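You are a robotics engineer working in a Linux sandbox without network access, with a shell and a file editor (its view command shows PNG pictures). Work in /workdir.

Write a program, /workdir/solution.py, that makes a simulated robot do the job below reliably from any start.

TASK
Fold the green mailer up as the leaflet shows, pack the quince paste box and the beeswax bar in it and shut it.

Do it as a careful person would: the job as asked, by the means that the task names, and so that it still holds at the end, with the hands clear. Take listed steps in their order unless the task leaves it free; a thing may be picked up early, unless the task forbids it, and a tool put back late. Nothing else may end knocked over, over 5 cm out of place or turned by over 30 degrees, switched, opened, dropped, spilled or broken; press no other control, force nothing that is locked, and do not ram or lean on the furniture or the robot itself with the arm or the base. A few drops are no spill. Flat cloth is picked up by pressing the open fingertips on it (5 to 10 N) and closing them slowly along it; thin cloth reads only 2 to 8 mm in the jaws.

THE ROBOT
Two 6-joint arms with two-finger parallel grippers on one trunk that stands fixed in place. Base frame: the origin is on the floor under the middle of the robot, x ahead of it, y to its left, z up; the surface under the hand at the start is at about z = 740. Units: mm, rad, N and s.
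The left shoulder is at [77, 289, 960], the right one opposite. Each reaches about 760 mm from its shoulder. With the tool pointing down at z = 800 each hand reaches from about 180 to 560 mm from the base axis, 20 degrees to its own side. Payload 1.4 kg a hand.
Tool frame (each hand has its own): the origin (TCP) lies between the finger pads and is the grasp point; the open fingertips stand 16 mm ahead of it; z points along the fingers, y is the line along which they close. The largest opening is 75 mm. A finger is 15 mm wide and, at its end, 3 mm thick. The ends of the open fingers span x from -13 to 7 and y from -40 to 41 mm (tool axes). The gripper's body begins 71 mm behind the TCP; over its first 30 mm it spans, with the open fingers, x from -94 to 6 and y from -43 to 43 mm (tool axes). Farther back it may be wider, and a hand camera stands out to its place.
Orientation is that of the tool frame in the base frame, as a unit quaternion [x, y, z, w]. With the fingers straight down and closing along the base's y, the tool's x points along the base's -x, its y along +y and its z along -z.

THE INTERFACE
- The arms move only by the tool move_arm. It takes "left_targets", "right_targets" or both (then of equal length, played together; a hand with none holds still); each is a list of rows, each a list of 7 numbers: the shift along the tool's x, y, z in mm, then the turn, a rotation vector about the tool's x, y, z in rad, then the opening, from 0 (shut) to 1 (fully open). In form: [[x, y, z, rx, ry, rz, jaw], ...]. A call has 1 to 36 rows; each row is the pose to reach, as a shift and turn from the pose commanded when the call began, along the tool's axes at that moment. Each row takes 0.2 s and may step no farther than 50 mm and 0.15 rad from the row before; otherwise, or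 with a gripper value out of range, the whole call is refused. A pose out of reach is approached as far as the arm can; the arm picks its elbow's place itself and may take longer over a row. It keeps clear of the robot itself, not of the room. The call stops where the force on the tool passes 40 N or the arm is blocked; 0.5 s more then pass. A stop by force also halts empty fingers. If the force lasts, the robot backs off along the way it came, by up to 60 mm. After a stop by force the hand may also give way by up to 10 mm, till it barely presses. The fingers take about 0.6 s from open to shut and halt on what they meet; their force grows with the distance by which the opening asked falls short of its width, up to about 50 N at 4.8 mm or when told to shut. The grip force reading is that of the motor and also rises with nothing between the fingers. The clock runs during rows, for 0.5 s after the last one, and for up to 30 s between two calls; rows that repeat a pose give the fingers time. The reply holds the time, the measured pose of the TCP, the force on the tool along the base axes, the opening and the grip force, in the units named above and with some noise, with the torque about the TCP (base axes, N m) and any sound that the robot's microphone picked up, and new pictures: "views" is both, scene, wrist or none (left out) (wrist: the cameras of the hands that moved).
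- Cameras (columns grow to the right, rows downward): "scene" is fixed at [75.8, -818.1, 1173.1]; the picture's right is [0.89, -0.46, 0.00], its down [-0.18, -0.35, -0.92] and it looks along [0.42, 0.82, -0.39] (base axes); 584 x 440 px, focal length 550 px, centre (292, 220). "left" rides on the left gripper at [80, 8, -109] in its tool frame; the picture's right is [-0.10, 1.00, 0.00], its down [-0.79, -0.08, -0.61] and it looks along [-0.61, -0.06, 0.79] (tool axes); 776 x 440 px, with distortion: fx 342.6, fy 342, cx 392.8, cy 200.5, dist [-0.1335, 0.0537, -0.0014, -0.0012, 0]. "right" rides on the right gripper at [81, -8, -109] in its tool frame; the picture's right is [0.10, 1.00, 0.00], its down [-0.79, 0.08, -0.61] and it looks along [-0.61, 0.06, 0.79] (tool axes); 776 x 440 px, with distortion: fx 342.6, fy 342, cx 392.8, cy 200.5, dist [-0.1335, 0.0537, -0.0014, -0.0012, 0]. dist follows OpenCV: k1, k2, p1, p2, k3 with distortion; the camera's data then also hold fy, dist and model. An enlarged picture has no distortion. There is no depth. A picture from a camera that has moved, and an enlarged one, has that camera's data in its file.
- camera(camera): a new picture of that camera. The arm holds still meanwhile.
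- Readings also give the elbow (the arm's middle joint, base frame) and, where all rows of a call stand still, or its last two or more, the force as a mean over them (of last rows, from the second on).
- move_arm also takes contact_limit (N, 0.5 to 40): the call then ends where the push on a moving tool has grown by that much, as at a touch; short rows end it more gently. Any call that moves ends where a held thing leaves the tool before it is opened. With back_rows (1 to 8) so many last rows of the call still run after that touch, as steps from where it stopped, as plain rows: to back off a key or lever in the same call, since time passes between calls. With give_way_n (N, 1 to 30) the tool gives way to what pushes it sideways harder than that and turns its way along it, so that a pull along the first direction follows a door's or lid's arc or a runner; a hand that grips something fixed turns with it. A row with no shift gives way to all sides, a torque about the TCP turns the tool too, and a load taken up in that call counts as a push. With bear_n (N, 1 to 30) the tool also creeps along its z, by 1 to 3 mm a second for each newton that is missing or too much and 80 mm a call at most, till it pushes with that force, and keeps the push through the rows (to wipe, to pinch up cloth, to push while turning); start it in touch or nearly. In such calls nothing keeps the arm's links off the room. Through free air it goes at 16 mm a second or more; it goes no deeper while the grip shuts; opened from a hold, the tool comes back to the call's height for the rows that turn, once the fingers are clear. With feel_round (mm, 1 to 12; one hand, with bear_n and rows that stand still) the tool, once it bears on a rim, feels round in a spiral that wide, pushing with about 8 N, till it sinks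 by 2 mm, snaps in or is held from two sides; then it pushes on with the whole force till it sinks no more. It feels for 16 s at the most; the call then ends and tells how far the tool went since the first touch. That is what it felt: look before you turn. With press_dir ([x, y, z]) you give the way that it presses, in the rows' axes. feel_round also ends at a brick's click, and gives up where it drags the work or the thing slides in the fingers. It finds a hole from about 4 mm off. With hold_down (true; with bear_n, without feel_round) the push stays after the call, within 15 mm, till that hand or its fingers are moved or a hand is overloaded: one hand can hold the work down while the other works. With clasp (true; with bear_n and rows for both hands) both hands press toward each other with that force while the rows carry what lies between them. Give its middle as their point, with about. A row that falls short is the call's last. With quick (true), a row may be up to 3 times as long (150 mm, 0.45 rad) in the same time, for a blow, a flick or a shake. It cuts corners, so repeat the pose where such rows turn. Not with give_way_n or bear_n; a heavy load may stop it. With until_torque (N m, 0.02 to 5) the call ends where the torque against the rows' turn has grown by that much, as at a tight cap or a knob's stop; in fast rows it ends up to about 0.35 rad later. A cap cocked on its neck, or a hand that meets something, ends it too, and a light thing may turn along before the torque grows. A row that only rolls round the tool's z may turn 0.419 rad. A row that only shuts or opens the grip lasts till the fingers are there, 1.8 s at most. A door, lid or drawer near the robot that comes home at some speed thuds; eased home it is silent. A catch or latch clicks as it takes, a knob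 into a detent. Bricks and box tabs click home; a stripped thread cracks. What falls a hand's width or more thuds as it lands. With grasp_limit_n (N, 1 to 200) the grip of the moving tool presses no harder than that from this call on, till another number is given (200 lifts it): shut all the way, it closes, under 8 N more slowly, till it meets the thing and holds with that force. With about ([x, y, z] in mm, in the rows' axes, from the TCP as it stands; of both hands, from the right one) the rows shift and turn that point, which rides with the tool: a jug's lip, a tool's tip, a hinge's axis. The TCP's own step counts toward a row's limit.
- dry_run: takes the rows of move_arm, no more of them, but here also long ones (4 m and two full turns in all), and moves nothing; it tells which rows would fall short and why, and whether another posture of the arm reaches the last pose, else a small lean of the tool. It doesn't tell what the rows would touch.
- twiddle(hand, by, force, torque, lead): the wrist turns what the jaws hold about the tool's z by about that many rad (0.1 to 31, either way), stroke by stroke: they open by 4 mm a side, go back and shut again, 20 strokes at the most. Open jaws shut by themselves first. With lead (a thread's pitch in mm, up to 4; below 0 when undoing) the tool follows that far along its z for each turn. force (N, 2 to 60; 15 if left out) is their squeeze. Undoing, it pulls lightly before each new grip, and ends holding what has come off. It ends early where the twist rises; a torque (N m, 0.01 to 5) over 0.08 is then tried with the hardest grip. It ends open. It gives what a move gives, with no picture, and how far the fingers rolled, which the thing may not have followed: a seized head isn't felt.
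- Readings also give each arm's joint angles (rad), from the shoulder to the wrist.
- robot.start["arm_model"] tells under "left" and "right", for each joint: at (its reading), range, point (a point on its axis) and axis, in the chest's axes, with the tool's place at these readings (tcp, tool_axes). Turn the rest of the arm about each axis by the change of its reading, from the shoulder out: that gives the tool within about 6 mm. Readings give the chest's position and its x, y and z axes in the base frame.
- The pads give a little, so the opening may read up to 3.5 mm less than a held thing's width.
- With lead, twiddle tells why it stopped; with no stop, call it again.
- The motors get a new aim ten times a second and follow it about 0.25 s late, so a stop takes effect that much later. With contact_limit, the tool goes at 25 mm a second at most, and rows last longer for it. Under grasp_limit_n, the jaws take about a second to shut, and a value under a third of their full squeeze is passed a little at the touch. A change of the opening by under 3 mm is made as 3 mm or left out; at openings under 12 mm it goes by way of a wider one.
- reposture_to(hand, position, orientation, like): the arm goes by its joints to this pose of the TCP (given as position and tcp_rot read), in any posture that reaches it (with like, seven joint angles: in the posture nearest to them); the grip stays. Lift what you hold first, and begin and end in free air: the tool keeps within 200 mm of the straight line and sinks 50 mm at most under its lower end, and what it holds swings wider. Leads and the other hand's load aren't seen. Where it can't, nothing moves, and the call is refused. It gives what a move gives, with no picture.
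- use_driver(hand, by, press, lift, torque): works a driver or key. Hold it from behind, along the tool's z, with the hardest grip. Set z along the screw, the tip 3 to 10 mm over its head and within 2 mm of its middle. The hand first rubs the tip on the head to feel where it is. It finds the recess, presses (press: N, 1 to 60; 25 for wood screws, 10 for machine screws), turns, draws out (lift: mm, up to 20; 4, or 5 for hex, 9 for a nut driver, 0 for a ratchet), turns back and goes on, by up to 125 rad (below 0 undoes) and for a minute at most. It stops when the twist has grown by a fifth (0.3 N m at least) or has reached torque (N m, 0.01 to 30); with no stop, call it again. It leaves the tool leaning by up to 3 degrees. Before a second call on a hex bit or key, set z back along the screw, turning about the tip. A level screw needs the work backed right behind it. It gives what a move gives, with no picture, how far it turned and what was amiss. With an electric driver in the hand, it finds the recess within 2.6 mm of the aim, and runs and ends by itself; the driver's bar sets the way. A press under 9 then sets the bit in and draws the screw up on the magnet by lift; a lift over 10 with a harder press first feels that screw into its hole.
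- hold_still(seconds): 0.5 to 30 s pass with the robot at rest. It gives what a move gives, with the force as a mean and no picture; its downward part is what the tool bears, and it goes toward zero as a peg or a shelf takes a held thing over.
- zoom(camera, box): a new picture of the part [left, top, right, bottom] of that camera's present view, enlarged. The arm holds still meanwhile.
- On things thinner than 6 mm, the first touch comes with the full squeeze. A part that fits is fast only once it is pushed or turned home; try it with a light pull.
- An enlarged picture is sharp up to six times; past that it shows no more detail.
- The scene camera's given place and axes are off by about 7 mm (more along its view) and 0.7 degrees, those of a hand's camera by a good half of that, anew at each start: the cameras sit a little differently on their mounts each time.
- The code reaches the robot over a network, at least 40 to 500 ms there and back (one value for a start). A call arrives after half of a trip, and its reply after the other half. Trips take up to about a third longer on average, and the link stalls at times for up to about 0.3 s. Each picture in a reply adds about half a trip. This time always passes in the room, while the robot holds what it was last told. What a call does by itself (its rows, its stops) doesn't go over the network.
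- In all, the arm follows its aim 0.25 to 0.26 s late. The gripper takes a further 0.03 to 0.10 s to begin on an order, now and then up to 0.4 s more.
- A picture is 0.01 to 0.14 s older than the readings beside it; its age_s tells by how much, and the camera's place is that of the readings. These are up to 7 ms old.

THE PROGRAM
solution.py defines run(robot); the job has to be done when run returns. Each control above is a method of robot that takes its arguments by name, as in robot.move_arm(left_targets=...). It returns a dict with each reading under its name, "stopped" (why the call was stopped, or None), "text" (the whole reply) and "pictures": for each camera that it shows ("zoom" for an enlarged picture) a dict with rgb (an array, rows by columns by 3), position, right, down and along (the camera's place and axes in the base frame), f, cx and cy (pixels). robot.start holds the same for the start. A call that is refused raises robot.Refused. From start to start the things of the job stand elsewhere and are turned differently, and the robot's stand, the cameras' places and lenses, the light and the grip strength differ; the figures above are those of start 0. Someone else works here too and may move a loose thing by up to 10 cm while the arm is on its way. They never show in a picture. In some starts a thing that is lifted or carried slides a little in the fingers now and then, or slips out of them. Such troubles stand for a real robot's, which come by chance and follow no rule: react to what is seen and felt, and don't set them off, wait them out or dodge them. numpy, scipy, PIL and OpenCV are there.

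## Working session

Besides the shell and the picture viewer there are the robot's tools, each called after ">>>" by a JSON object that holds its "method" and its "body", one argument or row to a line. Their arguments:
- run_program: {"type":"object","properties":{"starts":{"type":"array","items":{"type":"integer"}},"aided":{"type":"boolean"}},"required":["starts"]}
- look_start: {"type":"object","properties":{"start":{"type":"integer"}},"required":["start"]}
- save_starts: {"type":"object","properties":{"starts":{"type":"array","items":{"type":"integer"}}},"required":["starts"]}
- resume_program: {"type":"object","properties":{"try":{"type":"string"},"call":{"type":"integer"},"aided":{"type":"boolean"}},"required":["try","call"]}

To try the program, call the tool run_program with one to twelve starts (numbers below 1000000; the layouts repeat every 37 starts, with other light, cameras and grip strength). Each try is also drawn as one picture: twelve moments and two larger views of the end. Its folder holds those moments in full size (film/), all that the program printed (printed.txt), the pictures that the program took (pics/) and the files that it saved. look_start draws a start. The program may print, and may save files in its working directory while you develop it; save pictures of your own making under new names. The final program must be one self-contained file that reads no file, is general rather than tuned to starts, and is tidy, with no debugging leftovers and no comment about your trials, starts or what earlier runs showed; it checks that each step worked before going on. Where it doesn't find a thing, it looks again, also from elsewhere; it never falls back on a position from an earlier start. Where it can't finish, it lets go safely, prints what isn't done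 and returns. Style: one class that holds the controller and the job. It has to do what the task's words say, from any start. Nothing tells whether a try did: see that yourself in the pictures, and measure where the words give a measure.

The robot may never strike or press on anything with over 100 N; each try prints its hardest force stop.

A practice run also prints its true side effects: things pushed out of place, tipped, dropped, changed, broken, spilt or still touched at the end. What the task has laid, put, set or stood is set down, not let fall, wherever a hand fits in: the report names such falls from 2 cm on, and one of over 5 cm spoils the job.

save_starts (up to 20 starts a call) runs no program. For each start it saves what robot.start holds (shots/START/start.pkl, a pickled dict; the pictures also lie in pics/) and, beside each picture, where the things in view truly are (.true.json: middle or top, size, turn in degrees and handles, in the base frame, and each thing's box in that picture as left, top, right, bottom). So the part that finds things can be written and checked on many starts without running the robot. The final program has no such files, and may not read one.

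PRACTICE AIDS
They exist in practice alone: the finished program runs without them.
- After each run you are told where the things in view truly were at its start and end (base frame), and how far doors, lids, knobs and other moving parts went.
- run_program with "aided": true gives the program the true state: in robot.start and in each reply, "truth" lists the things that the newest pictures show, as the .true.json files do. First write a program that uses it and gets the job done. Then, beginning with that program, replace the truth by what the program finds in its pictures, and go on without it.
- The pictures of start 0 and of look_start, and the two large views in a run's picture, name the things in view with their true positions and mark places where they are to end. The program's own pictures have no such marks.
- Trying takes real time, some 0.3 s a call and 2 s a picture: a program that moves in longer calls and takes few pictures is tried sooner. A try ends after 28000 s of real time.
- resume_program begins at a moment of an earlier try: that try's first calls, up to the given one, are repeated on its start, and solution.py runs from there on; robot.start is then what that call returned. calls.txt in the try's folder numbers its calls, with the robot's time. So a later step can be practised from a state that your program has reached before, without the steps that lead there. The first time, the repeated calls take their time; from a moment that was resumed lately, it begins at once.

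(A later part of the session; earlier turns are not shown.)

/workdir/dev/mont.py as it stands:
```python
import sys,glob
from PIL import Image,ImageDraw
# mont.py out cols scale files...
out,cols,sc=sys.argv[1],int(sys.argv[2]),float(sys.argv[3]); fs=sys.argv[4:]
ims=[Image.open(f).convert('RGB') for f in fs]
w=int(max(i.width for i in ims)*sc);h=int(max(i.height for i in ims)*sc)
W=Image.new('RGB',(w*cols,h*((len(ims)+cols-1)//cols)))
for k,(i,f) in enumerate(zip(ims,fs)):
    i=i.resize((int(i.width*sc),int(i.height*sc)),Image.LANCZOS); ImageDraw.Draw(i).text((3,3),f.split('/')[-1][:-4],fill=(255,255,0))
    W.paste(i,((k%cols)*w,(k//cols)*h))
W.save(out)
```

```bash
cd /workdir && cat dev/s5.py && cat dev/dbg.py && cat dev/log.sh
```

```text
from s4 import *
class S5(S4):
    def pack(self, name, s):
        hand = HANDS[s > 0]
        point, yaw = self.find_good(name)
        along = spin(Z, yaw)[:, 0]
        along *= np.sign(along[0])
        grip = np.r_[point[:2], TABLE + 7] - along * 6
        tool = frame(-Z + along * tan(27), -along)
        self.travel({hand: self.place(grip + Z * 45, tool, OPEN)}, 850)
        self.trace(hand, [(grip + Z * z, tool, OPEN) for z in (30, 0)], step=20)
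        self.move({hand: [(None, None, 0)]}, grasp_limit_n=20)
        print('  grip', self.state[hand + '_opening'], self.tip(hand))
        self.roles()
        over = self.leaning(self.U, 0, 27)
        self.move({hand: [self.place(grip + Z * 15, tool), self.place(self.spot(175 * s, -8, 22), over)]}, step=30)
        self.trace(hand, [(self.spot(u * s, v, z), over, 0) for u, v, z in ((160, -8, 90), (30, -5, 90), (30, -2, 55), (30, -1, 17))], step=25)
        self.stay([hand], 5, bear_n=3, press=-Z); self.show('set', hand)
        self.move({hand: [(self.pose(hand)[0], None, GOODS[name][1] + 14)]}, grasp_limit_n=200)
        self.shift(hand, Z * 35 - self.V * 8)
        self.sync(hand)
        self.look('packed', 400, update=True); print(self.local(self.truth[name]['centre']), self.truth[name]['yaw'])
        return hand

    def on_lid(self, lid, u, along, inside=0.0):
        """Point by its distance along the lid from the hinge and its distance off the lid's inner face."""
        return self.spot(u, 59 - along * sin(lid) - inside * cos(lid), 66.5 + along * cos(lid) - inside * sin(lid))

    def wing_tool(self, s, lid, pitch=35.0):
        up = self.on_lid(lid, 0, 1) - self.on_lid(lid, 0, 0)
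        return frame(-s * self.U * cos(pitch) - up * sin(pitch), up)

    def wing_path(self, s):
        path = []
        for a, jaw in ((-50, 0), (-15, 0), (15, 15), (42, 38), (70, 48), (100, 48), (125, 44), (145, 36)):
            inside = 38 * sin(a) - 4 * cos(a)
            path.append((self.on_lid(2, s * (87 + 38 * cos(a) + 2 * sin(a)), 72, inside), self.wing_tool(s, 2), jaw))
        return path

    def clamp(self, s, lid):
        return self.on_lid(lid, 56 * s, 74, 1.5), self.wing_tool(s, lid), 0

    def fold_wing(self, s, holder):
        worker = HANDS[s > 0]
        self.anchor = self.tip(holder)
        path = self.wing_path(s)
        self.travel({worker: self.place(self.on_lid(2, 190 * s, 85, -36), path[0][1])}, 900)
        self.trace(worker, path[:5], holder, self.V, limit=20, step=20); self.look('wing', 500)
        self.trace(worker, path[5:], holder, self.V, limit=20, step=20); self.look('wing', 500)
        self.move({worker: [self.place(*self.clamp(s, 0))] * 4}); self.show('clamped', worker); self.look('clamped', 500, update=True)
        return worker

    def tuck_point(self, lid, tuck, reach, u):
        tilt = np.interp(lid + tuck, (60, 150), (15, 40))
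        face = self.on_lid(lid, u, 114.5 + reach * cos(tuck) + 3 * sin(tuck), reach * sin(tuck) - 3 * cos(tuck))
        tool = self.leaning(self.U, 0, tilt)
        return face + tool[:, 0] * 7 * np.clip((lid + tuck - 90) / 30, -1, 1), tool, 0

    def fold_wings(self):
        self.roles()
        self.hold("right", self.spot(30, -16, 21), self.leaning(-self.U, 6, 22), 15, height=800)
        self.fold_wing(-1, "right")
        self.stay(["left"], 5, bear_n=8, press=-Z, hold_down=True)
        self.withdraw("right", 100)
        self.fold_wing(1, "left")
        self.release_wing(-1, 0)

    def release_wing(self, s, lid):
        hand = HANDS[s > 0]
        self.move({hand: [(self.pose(hand)[0], None, 20)] * 2})
        self.trace(hand, [(self.on_lid(lid, u * s, 80, inside), self.wing_tool(s, lid), jaw) for u, inside, jaw in ((62, 24, 34), (85, 36, 46), (135, 36, 46))], None, self.V, limit=10, step=20)
        self.sync(hand)
        self.look('wing rest', 500, update=True)

    def swing_lid(self, hand, start, end, force):
        """Waypoints that turn the clamped lid about its hinge."""
        hinge = self.on_lid(0, 0, 0)
        p, r = self.aim[hand]
        arm = self.pose(hand)[0] - hinge
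        turns = [spin(self.U, a) for a in np.linspace(0, end - start, int(abs(end - start) / 4) + 2)[1:]]
        self.move({hand: [(p + turn @ arm - arm, turn @ r) for turn in turns]}, bear_n=force, press=-Z, hold_down=True)
        self.show('swung', hand)

    def shut(self):
        self.move({"left": [self.place(self.spot(-190, -60, 230), self.leaning(self.U, 0, 15))] * 3})
        self.sync("left")
        self.swing_lid("right", 0, 52, 5)
        self.look('half', 500, update=True)
        path = [self.tuck_point(50, tuck, reach, -35) for tuck, reach in ((-20, 40), (15, 40), (45, 40), (75, 40), (97, 42), (115, 44), (115, 44))]
        self.move({"left": [self.place(path[0][0] + Z * 25, path[0][1])]})
        self.anchor = self.tip("right")
        self.trace("left", path[:4], "right", limit=22, step=20); self.look('tuck', 500)
        self.trace("left", path[4:], "right", limit=22, step=20); self.look('tuck', 500)
        for lid, height in ((52, 88), (57, 80), (62, 78)):
            self.swing_lid("right", lid, lid + 5, 5)
            self.anchor += self.on_lid(lid + 5, 0, 74) - self.on_lid(lid, 0, 74)
            self.trace("left", [(self.spot(-35, -46, height), path[-1][1], 0)], "right", limit=22); self.look('closing', 400)
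        self.swing_lid("right", 67, 71, 5)
        tool = self.leaning(self.U, 0, 25)
        self.move({"left": [self.place(self.spot(-35, v, z), tool) for v, z in ((-85, 85), (-75, 135), (-30, 130))]}); self.look('entered', 400, update=True)
        self.stay(["left"], 6, bear_n=2, press=-Z); self.show('on lid', 'left')
        self.move({"right": [(self.pose("right")[0], None, 16)] * 2})
        self.withdraw("right", 90); self.look('free', 400)
        self.stay(["left"], 10, bear_n=8, press=-Z); self.show('on lid', 'left'); self.look('down', 400)
        self.stay(["left"], 10, bear_n=18, press=-Z); self.show('on lid', 'left'); self.look('down', 400)
        self.robot.hold_still(seconds=10)
        self.unload("left"); self.rest(*HANDS); self.look('end', 400)
import sys,os,time,numpy as np
from core import *
np.set_printoptions(precision=1,suppress=True,linewidth=170)
def variant(): return int(os.getcwd().split('start')[-1])//37
class Dbg:
    truth=None; scene=None
    def __init__(s,robot):
        st=robot.start
        class R:
            def __getattr__(_,k): return getattr(robot,k)
        r=R()
        if 'left_position' not in st: r.start={**robot.hold_still(seconds=0.5),**st}
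        super().__init__(r); s.setup()
    def setup(s):
        sys.stdout=open('log.txt','w',buffering=1)
        s.truth={}; s.take(s.robot.start)
    def take(s,r):
        for t in r.get('truth',[]) or []: s.truth[t['name'].replace('green mailer ','')]=t
    def note(s):
        ex=[l for l in s.state['text'].split('\n') if l and not l.startswith(('left_','right_','time','chest','left joints allow','right joints allow','stops so far')) and 'changed by as much' not in l]
        if ex: print('  !!',s.state['time'],ex)
    def true_pose(s):
        t=s.truth['green mailer']; s.centre=np.array([*t['centre'][:2],TABLE]); s.axes=spin(Z,t['yaw'])
    def ang(s,k): return s.truth[k]['now']
    def look(s,tag='',size=650,P=None,update=False):
        if s.scene is None:
            r=s.robot.start if 'scene' in s.robot.start.get('pictures',{}) else s.robot.camera(camera='scene'); s.take(r); s.scene=r['pictures']['scene']
        if s.centre is None: s.true_pose()
        c=s.scene; P=s.spot(0,30,60) if P is None else P
        d=np.array(P)-c['position']; z=d@c['along']; u=c['cx']+c['f']*(d@c['right'])/z; v=c['cy']+c['f']*(d@c['down'])/z
        w=min(c['f']*size/z/2,291); h=w*440/584
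        u=np.clip(u,w,584-w); v=np.clip(v,h,440-h)
        r=s.robot.zoom(camera='scene',box=[int(u-w),int(v-h),int(u+w),int(v+h)]); s.take(r)
        t=s.truth['green mailer']
        print('#',tag,'t',r.get('time'),'box',t['centre'],t['yaw'],t['tilt'],{''.join(w[0] for w in k.split()):round(v['now']) for k,v in s.truth.items() if 'now' in v and abs(v['now'])>0.6})
        if update: s.true_pose()
    def show(s,tag,h,facing=None):
        a=s.local(s.tip(h,facing,True)); m=s.local(s.tip(h,facing))
        print(' ',tag,h,'tip',m,'lag',a-m,'F',np.array(s.state[h+'_contact_force'])@s.axes,'open',s.state[h+'_opening'])
    def locate(s,*a,**k): s.look('locate',update=True,size=1100)
    def find_good(s,name,*a,**k):
        t=s.truth[name]; return np.array(t['centre'],float),t['yaw']
    def close_up(s,h,facing=None,px=130,tag=''):
        sg=SIDE[h]; o=np.array([80,8*sg,-109.]); r=np.array([-.1*sg,1,0]); d=np.array([-.79,-.08*sg,-.61]); a=np.array([-.61,-.06*sg,.79])
        p,R=s.pose(h); q=(s.tip(h,facing)-p)@R+[5,0,0]-o
        u=392.8+342*(q@r)/(q@a); v=200.5+342*(q@d)/(q@a)
        r=s.robot.zoom(camera=h,box=[int(u-px/2),int(v-px*.33),int(u+px/2),int(v+px*.33)]); s.take(r)
        t=s.truth['green mailer']
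        print('#',tag,'box',t['centre'],t['yaw'],{''.join(w[0] for w in k.split()):v['now'] for k,v in s.truth.items() if 'now' in v and abs(v['now'])>0.6})
    def traced(s,h,want,facing,holder):
        a=s.local(s.tip(h,facing,True)); m=s.local(s.tip(h,facing)); I=lambda x: np.round(x).astype(int).tolist()
        print('    at',I(m),'err',I(m-s.local(want)),'lag',I(a-m),'F',I(np.array(s.state[h+'_contact_force'])@s.axes),*(('holder',I(s.local(s.tip(holder))),I(np.array(s.state[holder+'_contact_force'])@s.axes)) if holder else ()))
#!/bin/bash
# prints log of the newest run(s) and makes a montage of its zooms
cd /workdir; n=$(ls runs | sort -V | tail -1 | cut -d_ -f1); date +%H:%M
for d in runs/${n}_*; do echo == $d; cut -c1-${W:-260} $d/log.txt; grep -A8 Traceback $d/printed.txt | tail -8; done
python3 dev/mont.py pics/m.png ${1:-4} ${2:-0.7} $(for d in runs/${n}_*; do ls $d/pics/${3:-*zoom.png} | tail -${4:-12}; done)
```

>>> {"method": "resume_program", "body": {
  "try": "054_start0",
  "call": 372,
  "aided": true
}}

```text
start 0: the program ran to its end; ended at 591 s after 78 calls; force stops 0; side effects: none; picture: runs/055_start0/film.png
truly, at the start (base frame, mm): green mailer middle [433.0, -103.0, 741.0], turned -14.0 degrees; quince paste box middle [486.0, 309.0, 749.0], turned 53.0 degrees; green mailer inside top [434.0, -99.0, 743.0], turned -14.0 degrees; beeswax bar middle [346.0, -350.0, 749.0], turned -18.0 degrees; green mailer left lid wing middle [371.0, 101.0, 741.0], turned to 0.0 degrees (shut 90.0, open 0.0); green mailer left back ear middle [338.0, 14.0, 741.0], turned to 0.0 degrees (shut 90.0, open 0.0); green mailer left front ear middle [293.0, -161.0, 741.0], turned to -0.0 degrees (shut 90.0, open 0.0);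 green mailer left outer wall middle [306.0, -71.0, 741.0], turned to -0.0 degrees (shut 90.0, open 0.0); green mailer lid middle [478.0, 73.0, 741.0], turned to -0.0 degrees (shut 90.0, open 0.0); green mailer left wall top middle [272.0, -62.0, 741.0], turned to 0.0 degrees (shut 90.0, open 0.0); green mailer left inner wall middle [237.0, -53.0, 741.0], turned to 0.0 degrees (shut 90.0, open 0.0); green mailer back wall middle [456.0, -14.0, 741.0], turned to -0.0 degrees (shut 90.0, open 0.0); green mailer front wall middle [411.0, -192.0, 741.0], turned to 0.0 degrees (shut 90.0, open 0.0); green mailer tuck flap middle [499.0, 156.0, 741.0], turned to -0.0 degrees (shut 90.0, open 0.0); green mailer right lid wing middle [586.0, 45.0, 741.0], turned to 0.0 degrees (shut 90.0, open 0.0); green mailer right front ear middle [528.0, -221.0, 741.0], turned to -0.0 degrees (shut 90.0, open 0.0)
truly, at the end (base frame, mm): green mailer middle [463.0, -65.0, 741.0], turned -99.0 degrees; quince paste box middle [472.0, -36.0, 752.0], turned -10.0 degrees; green mailer inside top [467.0, -66.0, 743.0], turned -99.0 degrees; beeswax bar middle [466.0, -101.0, 752.0], turned -8.0 degrees; green mailer right wall top middle [448.0, -159.0, 806.0], turned to 92.6 degrees (shut 90.0, open 0.0); green mailer right lid wing middle [450.0, -146.0, 830.0], turned to 103.4 degrees (shut 90.0, open 0.0); green mailer right outer wall middle [447.0, -163.0, 774.0], turned to 89.6 degrees (shut 90.0, open 0.0); green mailer right inner wall middle [448.0, -156.0, 774.0], turned to 86.8 degrees (shut 90.0, open 0.0); green mailer tuck flap middle [411.0, -57.0, 890.0], turned to 37.4 degrees (shut 90.0, open 0.0); green mailer lid middle [480.0, -68.0, 847.0], turned to 44.6 degrees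 (shut 90.0, open 0.0); green mailer front wall middle [405.0, -56.0, 774.0], turned to 90.4 degrees (shut 90.0, open 0.0); green mailer back wall middle [521.0, -75.0, 774.0], turned to 91.2 degrees (shut 90.0, open 0.0); green mailer left front ear middle [447.0, 34.0, 772.0], turned to 89.5 degrees (shut 90.0, open 0.0); green mailer left wall top middle [479.0, 28.0, 806.0], turned to 92.2 degrees (shut 90.0, open 0.0); green mailer left lid wing middle [476.0, 15.0, 830.0], turned to 103.1 degrees (shut 90.0, open 0.0); green mailer left outer wall middle [479.0, 32.0, 774.0], turned to 89.6 degrees (shut 90.0, open 0.0)
truly, parts that move: green mailer left lid wing turns from 90 (shut) to 0 (open) degrees: 0 at the start, -0.9 to 172 on the way, 103.1 at the end; green mailer left back ear turns from 90 (shut) to 0 (open) degrees: 0 at the start, 0 to 89.5 on the way, 89.5 at the end; green mailer left front ear turns from 90 (shut) to 0 (open) degrees: -0 at the start, -0 to 89.5 on the way, 89.5 at the end; green mailer left outer wall turns from 90 (shut) to 0 (open) degrees: -0 at the start, -0 to 89.6 on the way, 89.6 at the end; green mailer lid turns from 90 (shut) to 0 (open) degrees: -0 at the start, -6.4 to 74.4 on the way, 44.6 at the end; green mailer left wall top turns from 90 (shut) to 0 (open) degrees: 0 at the start, 0 to 92.7 on the way, 92.2 at the end; green mailer left inner wall turns from 90 (shut) to 0 (open) degrees: 0 at the start, 0 to 87.2 on the way, 87.2 at the end; green mailer back wall turns from 90 (shut) to 0 (open) degrees: -0 at the start, -0 to 91.2 on the way, 91.2 at the end
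```

```bash
cd /workdir && cat dev/s1.py dev/s2.py
```

```text
from core import *
GOODS = {"quince paste box": (85.0, 48.0, 19.0), "beeswax bar": (78.0, 42.0, 18.0)}
class S1(Core):
    def grasp_for(self, hand, point, yaw, tilts=(0, 10, 20, 30, 40, -10)):
        best = (-9, None)
        for along in (spin(Z, yaw)[:, 0], -spin(Z, yaw)[:, 0]):
            for tilt in tilts:
                for lean in (0, 7, -7):
                    r = spin(along, lean) @ frame(-Z + along * tan(tilt), -along)
                    p = self.place(np.r_[point[:2], TABLE + 4 + 7 * sin(abs(tilt)) + 24 * sin(abs(lean))], r)[0]
                    score = min(self.slack(hand, p, r), self.slack(hand, p + Z * 45, r), 0.3) - abs(lean) / 50 - abs(tilt - 15) / 500
                    if score > best[0]:
                        best = (score, p, r, along)
        return best

    def park(self, name, spot):
        point, yaw = self.find_good(name)
        hand = "left" if point[1] > 0 else "right"
        score, p, r, along = self.grasp_for(hand, point, yaw)
        print('park', name, hand, score, p, r[:, 2], along)
        self.travel({hand: (p + Z * 45, r, OPEN)}, 850)
        self.move({hand: [(p,)]}, step=20)
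        self.move({hand: [(None, None, 0)]}, grasp_limit_n=20)
        print('  grip', self.state[hand + '_opening'], self.tip(hand))
        turn = -np.degrees(np.arctan2(along[1], along[0]))
        q = np.r_[spot, 0] + spin(Z, turn) @ (p - np.r_[point[:2], 0])
        self.move({hand: [(p + Z * 18,), (q + Z * 18, spin(Z, turn) @ r), (q + Z * 6,)]}, step=30)
        self.stay([hand], 4, bear_n=3, press=-Z)
        self.move({hand: [(None, None, OPEN)]}, grasp_limit_n=200)
        self.sync(hand)
        self.shift(hand, Z * 50)

    def drag(self, centre, yaw):
        c0, yaw0 = self.spot(0, 55), self.yaw
        turn = wrap(yaw - yaw0)
        goal = centre + spin(Z, yaw) @ (0, 55, 0)
        reach = lambda c, a: ((OUTLINE - (0, 55)) @ spin(Z, a)[0, :2]).max() + c[0]
        limit = max(reach(c0, yaw0), reach(goal, yaw)) + 5
        part = min(1.25, 55 / max(abs(turn), 1))
        n = int(max(abs(turn) * part / 5, np.linalg.norm(goal - c0) * part / 15, 2))
        way = []
        for t in np.linspace(0, part, n + 1):
            c, a = c0 + (goal - c0) * t, yaw0 + turn * t
            way.append((c - X * max(0, reach(c, a) - limit - 60 * max(0, t - 1)), spin(Z, a)))
        grid = np.array([(u, v, CARD) for u in range(-210, 211, 15) for v in range(-100, 281, 15)
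                         if not (70 < abs(u) < 112 and abs(v) < 60) and not (abs(u) > 80 and 45 < abs(v) < 77)], float)
        track = np.array([c + (grid - (0, 55, 0)) @ r.T for c, r in way])
        slid = grid + 0.3 * (track[-1] - track[0]) @ spin(Z, yaw0 + turn * part / 2)
        inside = lambda points: np.array([cv2.pointPolygonTest(OUTLINE.astype("f"), (p[0], p[1]), True) for p in points])
        keep = (inside(grid) > 20) & (inside(slid) > 12)
        track = track[:, keep]
        near = np.clip(c0[0] - 50, 325, 365)
        cost = {}
        for h in HANDS:
            span = np.hypot(track[..., 0] - 60, track[..., 1] - 300 * SIDE[h]).max(0)
            cost[h] = np.maximum(0, span - 500) + 2 * np.maximum(0, near - track[..., 0].min(0))
        gap = (track[:, :, None, 1] - track[:, None, :, 1]).min(0)
        total = cost["left"][:, None] + cost["right"][None] + np.maximum(0, 170 - gap) - 0.1 * np.minimum(gap, 260)
        pick = dict(zip(HANDS, np.unravel_index(total.argmin(), total.shape)))
        print('pick', {h: grid[keep][pick[h]] for h in HANDS}, total.min(), gap[pick['left'], pick['right']])
        tool = frame(-Z + X * tan(10), -X)
        path = {h: track[:, pick[h]] + Z * 4 for h in HANDS}
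        self.travel({h: self.place(path[h][0] + Z * 30, tool) for h in HANDS}, 810)
        self.move({h: [self.place(path[h][0], tool)] for h in HANDS})
        down = dict(bear_n=8, press=-Z)
        self.stay(HANDS, 5, **down)
        for h in HANDS:
            path[h][:, 2] = self.tip(h, aimed=True)[2]
        lag = {h: unit(path[h][-1] - path[h][-2]) * (32, 20, 0) for h in HANDS}
        self.move({h: [self.place(p, tool) for p in [*path[h][1:], path[h][-1] + lag[h]]] for h in HANDS}, **down)
        for h in HANDS: self.show('dragged', h)
        self.unload(*HANDS)

    def lay_out(self):
        self.locate()
        yaw = 0 if abs(self.yaw) < 90 else 180
        centre = np.array([np.clip(self.spot(0, 60)[0], 365, 420), 0, TABLE])
        for name, side in zip(GOODS, (1, -1)):
            self.park(name, (centre[0] + 70, 460 * side))
        for attempt in range(6):
            self.locate()
            if abs(wrap(self.yaw - yaw)) < 7 and np.linalg.norm(self.centre - centre) < 18:
                break
            self.drag(centre, yaw)
from s1 import *
class S2(S1):
    @staticmethod
    def leaning(toward, lean, tilt=10.0):
        """Tool whose pads face along `toward`, the tips leading that way by `lean` and away from the robot by `tilt`."""
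        ahead = np.cross(toward, Z)
        ahead = ahead * np.sign(ahead[0])
        return spin(np.cross(toward, Z), lean) @ frame(-Z + ahead * tan(tilt), -ahead)

    def land(self, hand, point, tool, jaw=0.0, facing=None, force=4.0, height=800.0, **options):
        self.travel({hand: self.place(point + Z * 30, tool, jaw, facing)}, height)
        self.move({hand: [self.place(point + Z * 5, tool, jaw, facing)]})
        self.stay([hand], 5, bear_n=force, press=-Z, **options)

    def lean_on(self, hand, force):
        """Press the fingertips down in stages and leave them pressing."""
        way = unit(self.aim[hand][1][:, 2] - Z)
        for attempt in range(3):
            if all(self.stay([hand], 3, bear_n=f, press=way, hold_down=True) for f in (0.5 * force, 0.85 * force, force)):
                self.show('hold', hand)
                return

    def hold(self, hand, point, tool, force, height=830.0):
        self.land(hand, point, tool, height=height)
        self.lean_on(hand, force)

    def withdraw(self, hand, by=60.0):
        self.sync(hand)
        self.shift(hand, -self.aim[hand][1][:, 2] * by, step=20)

    def pry(self, hand, edge, toward, preload, path, height=800.0):
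        """Push a fingertip against the edge of a flat flap and lift the flap by friction along (ahead, up) points."""
        self.land(hand, edge - toward * 11, self.leaning(toward, 10, 0), 60, toward, height=height)
        start = self.tip(hand, toward, aimed=True)
        way = [self.place(start + toward * (11 + preload) * t, self.leaning(toward, 10 + preload / 3.6 * t, 0), 60, toward)
               for t in np.linspace(0.1, 1, 10) ** 1.5]
        self.move({hand: way}, step=7, bear_n=3, press=-Z)
        self.show('nipped', hand, toward)
        start = self.aim[hand][0]
        self.move({hand: [(start + toward * ahead + Z * (up + 5),) for ahead, up in path]}, step=5)
        self.show('up', hand, toward); self.look('pried')
        here = self.pose(hand)[0]
        self.move({hand: [(here - toward * (25 + path[-1][0]),)]}, step=20)
        self.sync(hand)

    def roles(self):
        self.U, self.V = self.axes[:, 0], self.axes[:, 1]
        return HANDS if self.V[1] > 0 else HANDS[::-1]

    def trace(self, hand, path, holder=None, facing=None, limit=40.0, step=12.0):
        """Lead a fingertip through (point, tool, opening), making up for the arm's give and the holder's."""
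        for point, tool, jaw in path:
            lag = 1.1 * (self.tip(hand, facing, aimed=True) - self.tip(hand, facing))
            lag *= min(1, limit / max(np.linalg.norm(lag), 1))
            drift = (self.tip(holder) - self.anchor) * (1, 1, 0) if holder else 0
            self.move({hand: [self.place(point + drift + lag, tool, jaw, facing)]}, step=step)
            self.traced(hand, point + drift, facing, holder)

    def fold_front(self):
        back, front = self.roles()
        V = self.V
        u = -28 * np.sign(self.U[0])
        self.hold(back, self.spot(u, 27, CARD), self.leaning(-V, 20, 12), 28)
        self.pry(front, self.spot(u, -124), V, 66, [(0, 0), (0, 24), (3, 30)])
        self.look('front rest', update=True)
        self.anchor = self.tip(back)
        self.roles(); V = self.V
        self.land(front, self.spot(u, -137), self.leaning(V, 32, 0), 38, V, height=770)
        floor = self.local(self.tip(front, V))[2]
        self.shift(front, V * 42, step=3, bear_n=2, press=-Z)
        self.show('under', front, V)
        self.shift(front, Z * 10)
        path = []
        for a in (14, 30, 48, 68, 90, 110, 126, 138, 146, 146):
            r = np.interp(a, (14, 42, 72), (60, 56, 48))
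            path.append((self.spot(u, -59 - r * cos(a) - 2 * sin(a), floor + r * sin(a) - 4 * min(0, cos(a))),
                         self.leaning(V, np.interp(a, (14, 42, 90, 146), (36, 45, 30, 40)), a / 20), 38))
        path[-1] = (*path[-1][:2], 0)
        self.trace(front, path, back, V); self.look('front')
        self.stay([front], 10, bear_n=18, press=unit(V * 0.5 - Z)); self.show('creased', front); self.look('front creased')
        self.withdraw(back)
        self.look('front held', update=True)

    def fold_back(self):
        back, front = self.roles()
        V = self.V
        u = self.local(self.tip(front))[0]
        self.pry(back, self.spot(u, 297), -V, 42, [(0, 0), (0, 45), (12, 90), (42, 133)], height=830)
        self.look('back rest', 800, update=True)
        self.anchor = self.tip(front)
        self.roles(); V = self.V
        tool = self.leaning(-V, 48, 5)
        self.move({back: [self.place(self.spot(u, v, z), tool) for v, z in ((335, 90), (325, 12))]})
        self.sync(back)
        path = [(self.spot(u, v, z), tool, 0) for v, z in ((318, 9), (275, 9), (262, 60), (215, 118), (172, 128), (152, 70), (140, 25), (134, 6), (114, 5))]
        for a in (20, 40, 62, 85, 105, 122, 135, 146, 146):
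            path.append((self.spot(u, 59 + 52 * cos(a) + 4.5 * sin(a), 1.5 + 52 * sin(a) - 3 * cos(a)), self.leaning(-V, np.interp(a, (60, 146), (48, 38)), 5), 0))
        for part in (path[:5], path[5:8], path[8:10], path[10:13], path[13:]):
            self.trace(back, part, front, step=20)
        self.look('back', 700)
        self.stay([back], 30, bear_n=22, press=unit(-V * 0.5 - Z)); self.show('creased', back); self.look('back creased', 700)
        self.robot.hold_still(seconds=10); self.look('back creased', 700)
        self.move({back: [self.place(*p) for p in path[-3:10:-1]] + [self.place(self.spot(u, 130, 45), tool)]}, step=15)
        self.look('back rest', 700)
        self.withdraw(front, 110)
        self.look('both', 700)
```

```bash
cd /workdir && cat dev/s3.py dev/s4.py
```

```text
from s2 import *
class S3(S2):
    def turn_to_face(self):
        back, front = self.roles()
        self.rest(front, height=1000)
        self.roles()
        u = -30 * SIDE[back]
        tool = self.leaning(self.V, 0, 10)
        grip = self.place(self.spot(u, -61, 36), tool, 50)
        self.withdraw(back, 30)
        self.travel({back: (grip[0] + Z * 45, self.leaning(self.V, 0, 25), 50)}, 1020)
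        self.trace(back, [(self.spot(u, -61, z), tool, 50) for z in (70, 36)], step=20)
        self.move({back: [(None, None, 0)]})
        print('  pinch', self.state[back + '_opening']); self.look('pinched', update=True)
        goal = np.array([np.clip(self.centre[0] + 10, 400, 425), 0, TABLE])
        turn = wrap(-90 - self.yaw)
        held, tool = self.tip(back) - self.centre, self.pose(back)[1]
        path = [(self.centre + (goal - self.centre) * t * t - X * 15 * sin(180 * t) + spin(Z, turn * t) @ held + Z * (3 if t < 1 else 0),
                 spin(Z, turn * t) @ tool, 0) for t in (0.05, 0.3, 0.55, 0.8, 0.98, 1)]
        self.trace(back, path, step=25)
        self.move({back: [(None, None, 50)]})
        self.withdraw(back, 60)
        self.look('turned', update=True)

    def steady(self, s, force=18.0):
        """The hand of the other side presses on the base; gives (worker, holder)."""
        worker, holder = HANDS[::-s]
        self.roles()
        tool = self.leaning(s * self.U, 8, 19)
        self.travel({holder: self.place(self.spot(-52 * s, -12, 85), tool),
                     worker: self.place(self.spot(215 * s, -20, 110), self.leaning(-s * self.U, 35, 0))}, 850)
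        self.hold(holder, self.spot(-52 * s, -14, CARD), tool, force, height=780)
        self.anchor = self.tip(holder)
        return worker, holder

    def ear_path(self, s, end):
        inward = -s * self.U
        path = []
        for a in (-55, -20, 20, 60, 95, 125, 145, 152 + 4 * end):
            reach = np.interp(a, (-55, 0), (48, 36))
            if end < 0:
                tool = spin(Z, s * np.interp(a, (-20, 70, 150), (-55, 0, 5))) @ self.leaning(inward, np.interp(a, (0, 90), (25, 33)), np.interp(a, (20, 90, 150), (0, 12, 5)))
            else:
                tool = spin(Z, -s * np.interp(a, (-20, 60, 135), (0, 40, 68))) @ self.leaning(inward, np.interp(a, (30, 100), (50, 44)), 0)
            path.append((self.spot(s * (95 + reach * cos(a)), end * (61 - reach * sin(a)), 22), tool, 0))
        return path

    def fold_ear(self, s, end, worker, holder):
        path = self.ear_path(s, end)
        if end > 0:
            way = [self.place(self.spot(190 * s, v, 45), path[0][1]) for v in (self.local(self.tip(worker))[1], 105)]
        else:
            way = [self.place(self.spot(180 * s, -10, 90), path[3][1]), self.place(path[0][0] + Z * 68, path[0][1])]
        self.move({worker: way + [self.place(*path[0])]})
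        self.trace(worker, path[1:], holder, limit=22, step=20)
        self.robot.hold_still(seconds=2)
        self.move({worker: [self.place(*p) for p in path[-3:2:-1]] + [self.place(self.spot(175 * s, 10 * end, 45), path[2][1])]}, step=25)
        self.look('ear rest', 500, update=True)
        self.anchor = self.tip(holder)

    def square_up(self, s, end, worker, holder):
        """Pinch an ear and swing its wall upright, till the ear stands on the base."""
        tool = self.leaning(-s * self.U, 5, 20)
        grip = self.spot(96 * s, 38 * end, 42)
        self.travel({worker: self.place(grip + Z * 45, tool, 40)}, 830)
        self.trace(worker, [(grip + Z * z, tool, 40) for z in (35, 0)], holder, step=20)
        self.move({worker: [(None, None, 0)]}, grasp_limit_n=15)
        self.show('ear pinched', worker)
        start = self.tip(worker, aimed=True)
        self.move({worker: [self.place(start - self.V * end * 20 * t, spin(self.U, 16 * end * t) @ tool) for t in (0.2, 0.4, 0.6, 0.8, 1, 1, 1, 1)]},
                  bear_n=7, press=-Z)
        self.show('swung', worker)
        self.move({worker: [(self.pose(worker)[0], None, 40)] * 2}, grasp_limit_n=200)
        self.withdraw(worker, 50)
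        self.look('square rest', 500, update=True)
        self.anchor = self.tip(holder)

    def fold_ears(self):
        for s in (1, -1):
            worker, holder = self.steady(s, 24)
            for end in (1, -1):
                self.fold_ear(s, end, worker, holder)
            if s > 0:
                self.withdraw(holder, 85)
        for end in (-1, 1):
            self.square_up(s, end, worker, holder)
        return worker, holder
from s3 import *
class S4(S3):
    def lift_side(self, s, worker, holder):
        inward = -s * self.U
        self.pry(worker, self.spot(232 * s, -14), inward, 38, [(0, 0), (2, 30), (12, 55), (26, 75)])
        self.look('side rest', 600, update=True)
        self.anchor = self.tip(holder)
        self.land(worker, self.spot(246 * s, -14), self.leaning(inward, 45, 0), force=2.5, height=810)
        self.shift(worker, inward * 36, step=3, bear_n=2, press=-Z)
        self.show('under', worker)
        self.shift(worker, Z * 12)
        path = [(self.spot(s * (98 + 105 * cos(a)), -14, 1 + 105 * sin(a)), self.leaning(inward, 45, a / 6), 0) for a in (15, 35, 55, 75)]
        path += [(self.spot(s * u, -12, z), self.leaning(inward, lean, 18), 0) for u, z, lean in ((102, 100, 56), (90, 93, 66), (85, 84, 72), (85, 76, 72))]
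        self.trace(worker, path, holder, limit=20, step=20)

    def iron(self, hand, forces):
        for force in forces:
            self.stay([hand], 5, bear_n=force, press=-Z, hold_down=True)
            self.show('iron', hand)

    def leave_ridge(self, s, worker):
        self.stay([worker], 8, bear_n=3, press=-Z)
        self.move({worker: [(self.pose(worker)[0] + Z * 60,), self.place(self.spot(180 * s, -10, 135), self.leaning(-s * self.U, 42, 12))]})
        self.sync(worker)

    def crease_rim(self, s, worker, holder):
        """One hand lies across the top of the side wall while the other bends the inner wall down, so that the narrow rim takes the bend."""
        P = self.spot(80 * s, 0, 50)
        self.iron(worker, (10, 22)); self.look('iron', 400, P, update=True)
        self.anchor = self.tip(worker)
        path = [(self.spot(s * (92 - 48 * cos(a) - 2 * sin(a)), -8, 69 - 48 * sin(a) + 2 * cos(a)), self.leaning(s * self.U, 30, 24), 0) for a in (-10, 20, 40, 55)]
        self.unload(holder, rise=85)
        self.move({holder: [self.place(self.spot(u * s, -8, 112), path[0][1]) for u in (-10, 42)]})
        self.trace(holder, path, worker, limit=15, step=20); self.look('swing', 400, P)
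        self.robot.hold_still(seconds=3)
        tool = self.leaning(s * self.U, 8, 19)
        self.move({holder: [self.place(*path[2]), self.place(self.spot(-10 * s, -12, 45), tool), self.place(self.spot(-54 * s, -14, 8), tool)]})
        self.stay([holder], 5, bear_n=4, press=-Z)
        self.lean_on(holder, 18)
        self.leave_ridge(s, worker)
        self.look('sprung', 400, P, update=True)
        self.anchor = self.tip(holder)

    def roll_side(self, s, worker, holder):
        """Gather the side wall between the open fingers, pinch it shut and press its tabs down into the slots."""
        inward = -s * self.U; P = self.spot(80 * s, 0, 50)
        path = [(self.spot(s * u, -10, z), self.leaning(inward, lean, tilt), jaw) for u, z, lean, jaw, tilt in (
            (170, 80, 42, 62, 12), (133, 78, 42, 62, 12), (105, 85, 42, 62, 12), (76, 83, 42, 62, 12), (59, 76, 42, 62, 12),
            (53, 66, 42, 62, 12), (58, 47, 28, 50, 15), (67, 30, 14, 38, 18), (76, 22, 3, 28, 18))]
        self.move({worker: [self.place(path[0][0] + Z * z, *path[0][1:], inward * -1) for z in (45, 0)]})
        self.trace(worker, path[1:], holder, -inward, limit=16, step=15); self.look('roll', 400, P)
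        tool = self.leaning(inward, -7, 18)
        self.move({worker: [self.place(self.spot(93 * s, -10, 20), tool, 22)] + [self.place(self.spot(97 * s, -10, z), tool) for z in (20, 21, 22, 22, 22)]})
        self.show('pinched', worker); self.look('pinched', 400, P)
        self.stay([worker], 4, grasp_limit_n=6)
        self.move({worker: [(self.pose(worker)[0], None, jaw) for jaw in (13, 16, 20, 30, 40)]}, grasp_limit_n=200)
        self.withdraw(worker, 70); self.look('free', 400, P)
        tool = self.leaning(inward, 66, 18)
        self.move({worker: [self.place(self.spot(u * s, -10, z), tool) for u, z in ((100, 100), (85, 78))]})
        self.iron(worker, (5, 12, 20))
        self.leave_ridge(s, worker); self.look('side done', 400, P, update=True)
        self.anchor = self.tip(holder)

    def fold_side(self, s, worker, holder):
        self.lift_side(s, worker, holder)
        self.crease_rim(s, worker, holder)
        before = self.clicks
        for attempt in range(3):
            self.roll_side(s, worker, holder)
            if self.clicks > before:
                break
        self.withdraw(holder, 85)
```

```bash
cd /workdir && dev/log.sh 4 0.7 '*zoom.png' 20
```

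```text
19:35
== runs/055_start0
# start t None box [445.0, 1.0, 741.0] -87.0 0 {'riw': 86, 'rwt': 93, 'fw': 91, 'row': 90, 'bw': 89, 'l': -6, 'liw': 87, 'rlw': -1, 'lwt': 93, 'lfe': 90, 'low': 90, 'lbe': 90}
  hold right tip [ 32.6 -16.9  25.2] lag [-2.8  1.7 -3.7] F [ 3.6 -5.1 16.7] open 0.0
    at [-112, 88, 139] err [-1, -1, -1] lag [1, 1, 1] F [-1, 4, -1] holder [32, -16, 25] [1, -1, 16]
    at [-124, 72, 138] err [0, 2, -1] lag [1, -1, 2] F [-1, 5, -1] holder [32, -16, 25] [3, -3, 16]
    at [-125, 56, 139] err [1, 4, 1] lag [0, -5, 1] F [-1, 7, -1] holder [32, -16, 25] [1, -2, 16]
    at [-120, 36, 138] err [-2, 1, 1] lag [2, -6, 0] F [-1, 5, -1] holder [31, -16, 25] [3, -4, 17]
    at [-103, 18, 137] err [0, -5, 0] lag [2, -2, 0] F [-2, 3, 0] holder [31, -16, 25] [2, -4, 16]
# wing t None box [445.0, 1.0, 741.0] -87.0 0 {'riw': 86, 'rwt': 93, 'fw': 90, 'row': 90, 'bw': 91, 'l': 1, 'liw': 87, 'rlw': -1, 'lwt': 93, 'lfe': 90, 'low': 90, 'lbe': 90, 'llw': 75, 'tf': -2}
    at [-84, 18, 138] err [0, -2, 1] lag [2, 0, -1] F [-3, 1, 0] holder [31, -16, 25] [2, -3, 17]
    at [-68, 24, 140] err [0, -1, 3] lag [2, 0, -4] F [-3, -3, 0] holder [31, -15, 25] [2, -4, 17]
    at [-59, 32, 139] err [0, -1, 1] lag [3, 1, -5] F [-2, -2, 1] holder [31, -15, 25] [2, -4, 16]
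# wing t None box [445.0, 1.0, 741.0] -87.0 0 {'riw': 86, 'rwt': 93, 'fw': 90, 'row': 90, 'bw': 90, 'l': -3, 'liw': 87, 'rlw': -1, 'lwt': 93, 'lfe': 90, 'low': 90, 'lbe': 90, 'llw': 135, 'tf': -1}
  clamped left tip [-59.6  58.  142.1] lag [ 3.6 -0.5 -1.6] F [ 0.6 -3.9 -0.4] open 6.7
# clamped t None box [445.0, 1.0, 741.0] -87.0 0 {'riw': 86, 'rwt': 93, 'fw': 90, 'row': 90, 'bw': 91, 'l': 2, 'liw': 87, 'rlw': -1, 'lwt': 93, 'lfe': 90, 'low': 90, 'lbe': 90, 'llw': 172, 'tf': -2}
    at [111, 87, 141] err [-1, -1, 1] lag [1, 1, -1] F [1, 6, -1] holder [-54, 57, 137] [-2, -3, 9]
    at [124, 69, 138] err [-1, -1, -1] lag [2, 2, 0] F [1, 7, -1] holder [-54, 57, 137] [-3, -2, 8]
    at [125, 52, 139] err [-1, 2, 1] lag [3, 0, -1] F [2, 6, -1] holder [-54, 57, 137] [-2, -3, 9]
    at [121, 36, 138] err [3, 3, 1] lag [0, -3, -2] F [4, 6, 0] holder [-53, 56, 137] [-3, -3, 8]
    at [106, 20, 137] err [2, -1, 0] lag [-2, -3, -2] F [5, 7, 0] holder [-53, 55, 137] [-2, -2, 9]
# wing t None box [438.0, 1.0, 741.0] -93.0 0 {'riw': 87, 'rwt': 93, 'fw': 90, 'row': 90, 'bw': 91, 'l': 3, 'liw': 87, 'rlw': 49, 'lwt': 92, 'lfe': 90, 'low': 90, 'lbe': 90, 'llw': 172, 'tf': -2}
    at [82, 10, 135] err [-2, -6, -2] lag [1, 3, -1] F [2, 4, -2] holder [-53, 56, 137] [-1, -1, 8]
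    at [70, 21, 139] err [1, 0, 2] lag [0, 4, -3] F [3, -4, 0] holder [-53, 57, 137] [-1, -1, 7]
    at [60, 32, 139] err [0, 1, 2] lag [-1, 3, -5] F [2, -5, 1] holder [-53, 57, 137] [-1, -1, 7]
# wing t None box [446.0, -3.0, 741.0] -88.0 0 {'riw': 87, 'rwt': 93, 'fw': 90, 'row': 90, 'bw': 90, 'l': 3, 'liw': 87, 'rlw': 151, 'lwt': 92, 'lfe': 90, 'low': 90, 'lbe': 90, 'llw': 172, 'tf': -1}
  clamped right tip [ 56.8  53.5 141.6] lag [-0.8  4.  -1.1] F [ 2.4 -6.6 -0.2] open 6.3
# clamped t None box [446.0, -3.0, 742.0] -87.0 0 {'riw': 87, 'rwt': 93, 'fw': 90, 'row': 90, 'bw': 91, 'liw': 87, 'rlw': 172, 'lwt': 92, 'lfe': 90, 'low': 90, 'lbe': 90, 'llw': 172, 'tf': -1}
    at [-62, 36, 133] err [0, 1, -13] lag [1, 0, 23] F [0, 4, 0]
    at [-85, 24, 133] err [0, 1, -13] lag [0, -2, 23] F [1, 5, -1]
    at [-137, 22, 132] err [-2, -1, -15] lag [3, 0, 25] F [0, -2, 0]
# wing rest t None box [445.0, 1.0, 742.0] -89.0 1 {'riw': 87, 'rwt': 93, 'fw': 90, 'row': 90, 'bw': 90, 'l': -2, 'liw': 87, 'rlw': 172, 'lwt': 92, 'lfe': 90, 'low': 90, 'lbe': 90, 'llw': 104, 'tf': -1}
  swung right tip [ 49.7  -0.3 111.5] lag [ 6.3  1.8 -2.3] F [ 1.9 -1.4  8.7] open 6.1
# half t None box [449.0, 6.0, 741.0] -90.0 0 {'riw': 87, 'rwt': 93, 'fw': 90, 'row': 90, 'bw': 90, 'l': 53, 'liw': 87, 'rlw': 172, 'lwt': 92, 'lfe': 90, 'low': 90, 'lbe': 90, 'llw': 103, 'tf': -1}
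    at [-36, -39, 178] err [-1, 0, 0] lag [2, 0, -3] F [1, 1, 1] holder [54, -1, 111] [1, -2, 10]
    at [-34, -56, 159] err [1, 1, -2] lag [1, -1, -1] F [-3, -2, -2] holder [54, -1, 110] [2, -3, 9]
    at [-33, -58, 144] err [3, 11, 4] lag [-1, -11, -6] F [1, 3, 3] holder [55, -2, 107] [2, -5, 5]
    at [-29, -63, 123] err [5, 6, 7] lag [-6, -19, -13] F [1, 4, 7] holder [55, -2, 102] [4, -7, 4]
# tuck t None box [454.0, 8.0, 742.0] -89.0 0 {'riw': 87, 'rwt': 93, 'fw': 90, 'row': 90, 'bw': 90, 'l': 63, 'liw': 87, 'rlw': 172, 'lwt': 92, 'lfe': 90, 'low': 90, 'lbe': 90, 'llw': 103, 'tf': 21}
    at [-31, -60, 105] err [4, -1, 3] lag [-10, -16, -15] F [-1, 0, 8] holder [54, 2, 101] [1, -4, 4]
    at [-37, -50, 90] err [-2, -6, -4] lag [-7, -9, -10] F [2, 0, 4] holder [54, 7, 100] [1, -5, 8]
    at [-38, -44, 90] err [-3, -5, -4] lag [-5, -4, -7] F [-1, -6, 6] holder [54, 13, 101] [1, -4, 8]
# tuck t None box [470.0, 9.0, 742.0] -91.0 1 {'riw': 87, 'rwt': 93, 'fw': 90, 'row': 90, 'bw': 90, 'l': 64, 'liw': 87, 'rlw': 172, 'lwt': 92, 'lfe': 90, 'low': 90, 'lbe': 90, 'llw': 103, 'tf': 72}
  swung right tip [54.  11.5 98.3] lag [  7.1 -15.7  -2.4] F [-1.8  1.8  4.4] open 6.5
    at [-39, -34, 84] err [-4, -5, -4] lag [0, 4, -1] F [-1, -7, 3] holder [55, 18, 97] [-5, 3, 8]
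# closing t None box [482.0, 7.0, 741.0] -94.0 0 {'riw': 87, 'rwt': 93, 'fw': 90, 'row': 90, 'bw': 90, 'l': 67, 'liw': 87, 'rlw': 172, 'lwt': 92, 'lfe': 90, 'low': 90, 'lbe': 90, 'llw': 103, 'tf': 70}
  swung right tip [56.7 16.3 93.6] lag [  4.5 -22.9  -2.5] F [-2.3  0.   7.9] open 6.3
    at [-38, -24, 76] err [-5, -4, -4] lag [6, 8, 3] F [-4, -7, 2] holder [58, 19, 92] [-2, 2, 8]
# closing t None box [491.0, 1.0, 742.0] -96.0 0 {'riw': 87, 'rwt': 93, 'fw': 90, 'row': 90, 'bw': 91, 'l': 70, 'liw': 87, 'rlw': 172, 'lwt': 92, 'lfe': 90, 'low': 90, 'lbe': 90, 'llw': 103, 'tf': 70}
  swung right tip [58.9 18.7 88.4] lag [  2.4 -27.3  -2.5] F [-2.3  3.5  7.7] open 6.3
    at [-35, -20, 76] err [-5, -5, -2] lag [11, 14, 6] F [-4, -7, 1] holder [59, 19, 88] [0, 1, 8]
# closing t None box [494.0, -1.0, 742.0] -98.0 0 {'riw': 87, 'rwt': 93, 'fw': 90, 'row': 90, 'bw': 91, 'l': 74, 'liw': 87, 'rlw': 172, 'lwt': 92, 'lfe': 90, 'low': 90, 'lbe': 90, 'llw': 103, 'tf': 59}
  swung right tip [60.4 18.8 87.7] lag [  1.  -28.7  -2.6] F [ 0.3  1.8 10.7] open 6.1
# entered t None box [495.0, -2.0, 742.0] -99.0 1 {'riw': 87, 'rwt': 93, 'fw': 90, 'row': 90, 'bw': 91, 'l': 74, 'liw': 87, 'rlw': 172, 'lwt': 92, 'lfe': 90, 'low': 90, 'lbe': 90, 'llw': 103, 'tf': 38}
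  on lid left tip [-32.6 -82.  124.3] lag [ 2.   0.2 -0.6] F [-0.   0.1  2. ] open 0.0
# free t None box [465.0, -65.0, 741.0] -98.0 0 {'riw': 87, 'rwt': 93, 'fw': 90, 'row': 90, 'bw': 91, 'l': 68, 'liw': 87, 'rlw': 154, 'lwt': 92, 'lfe': 90, 'low': 90, 'lbe': 90, 'llw': 103, 'tf': 37}
  on lid left tip [-32.8 -82.3  90.3] lag [ 2.2  0.5 -2.1] F [-0.8 -0.8  1.2] open 0.0
# down t None box [465.0, -65.0, 741.0] -98.0 0 {'riw': 87, 'rwt': 93, 'fw': 90, 'row': 90, 'bw': 91, 'l': 68, 'liw': 87, 'rlw': 154, 'lwt': 92, 'lfe': 90, 'low': 90, 'lbe': 90, 'llw': 103, 'tf': 37}
  on lid left tip [-33.4 -81.7  61.6] lag [ 2.8 -0.1 -4.6] F [-1.5 -6.6 17.1] open 0.0
# down t None box [465.0, -65.0, 741.0] -98.0 0 {'riw': 87, 'rwt': 93, 'fw': 90, 'row': 90, 'bw': 91, 'l': 68, 'liw': 87, 'rlw': 154, 'lwt': 92, 'lfe': 90, 'low': 90, 'lbe': 90, 'llw': 103, 'tf': 37}
# end t None box [463.0, -65.0, 741.0] -99.0 0 {'riw': 87, 'rwt': 93, 'fw': 90, 'row': 90, 'bw': 91, 'l': 45, 'liw': 87, 'rlw': 103, 'lwt': 92, 'lfe': 90, 'low': 90, 'lbe': 90, 'llw': 103, 'tf': 37}
```

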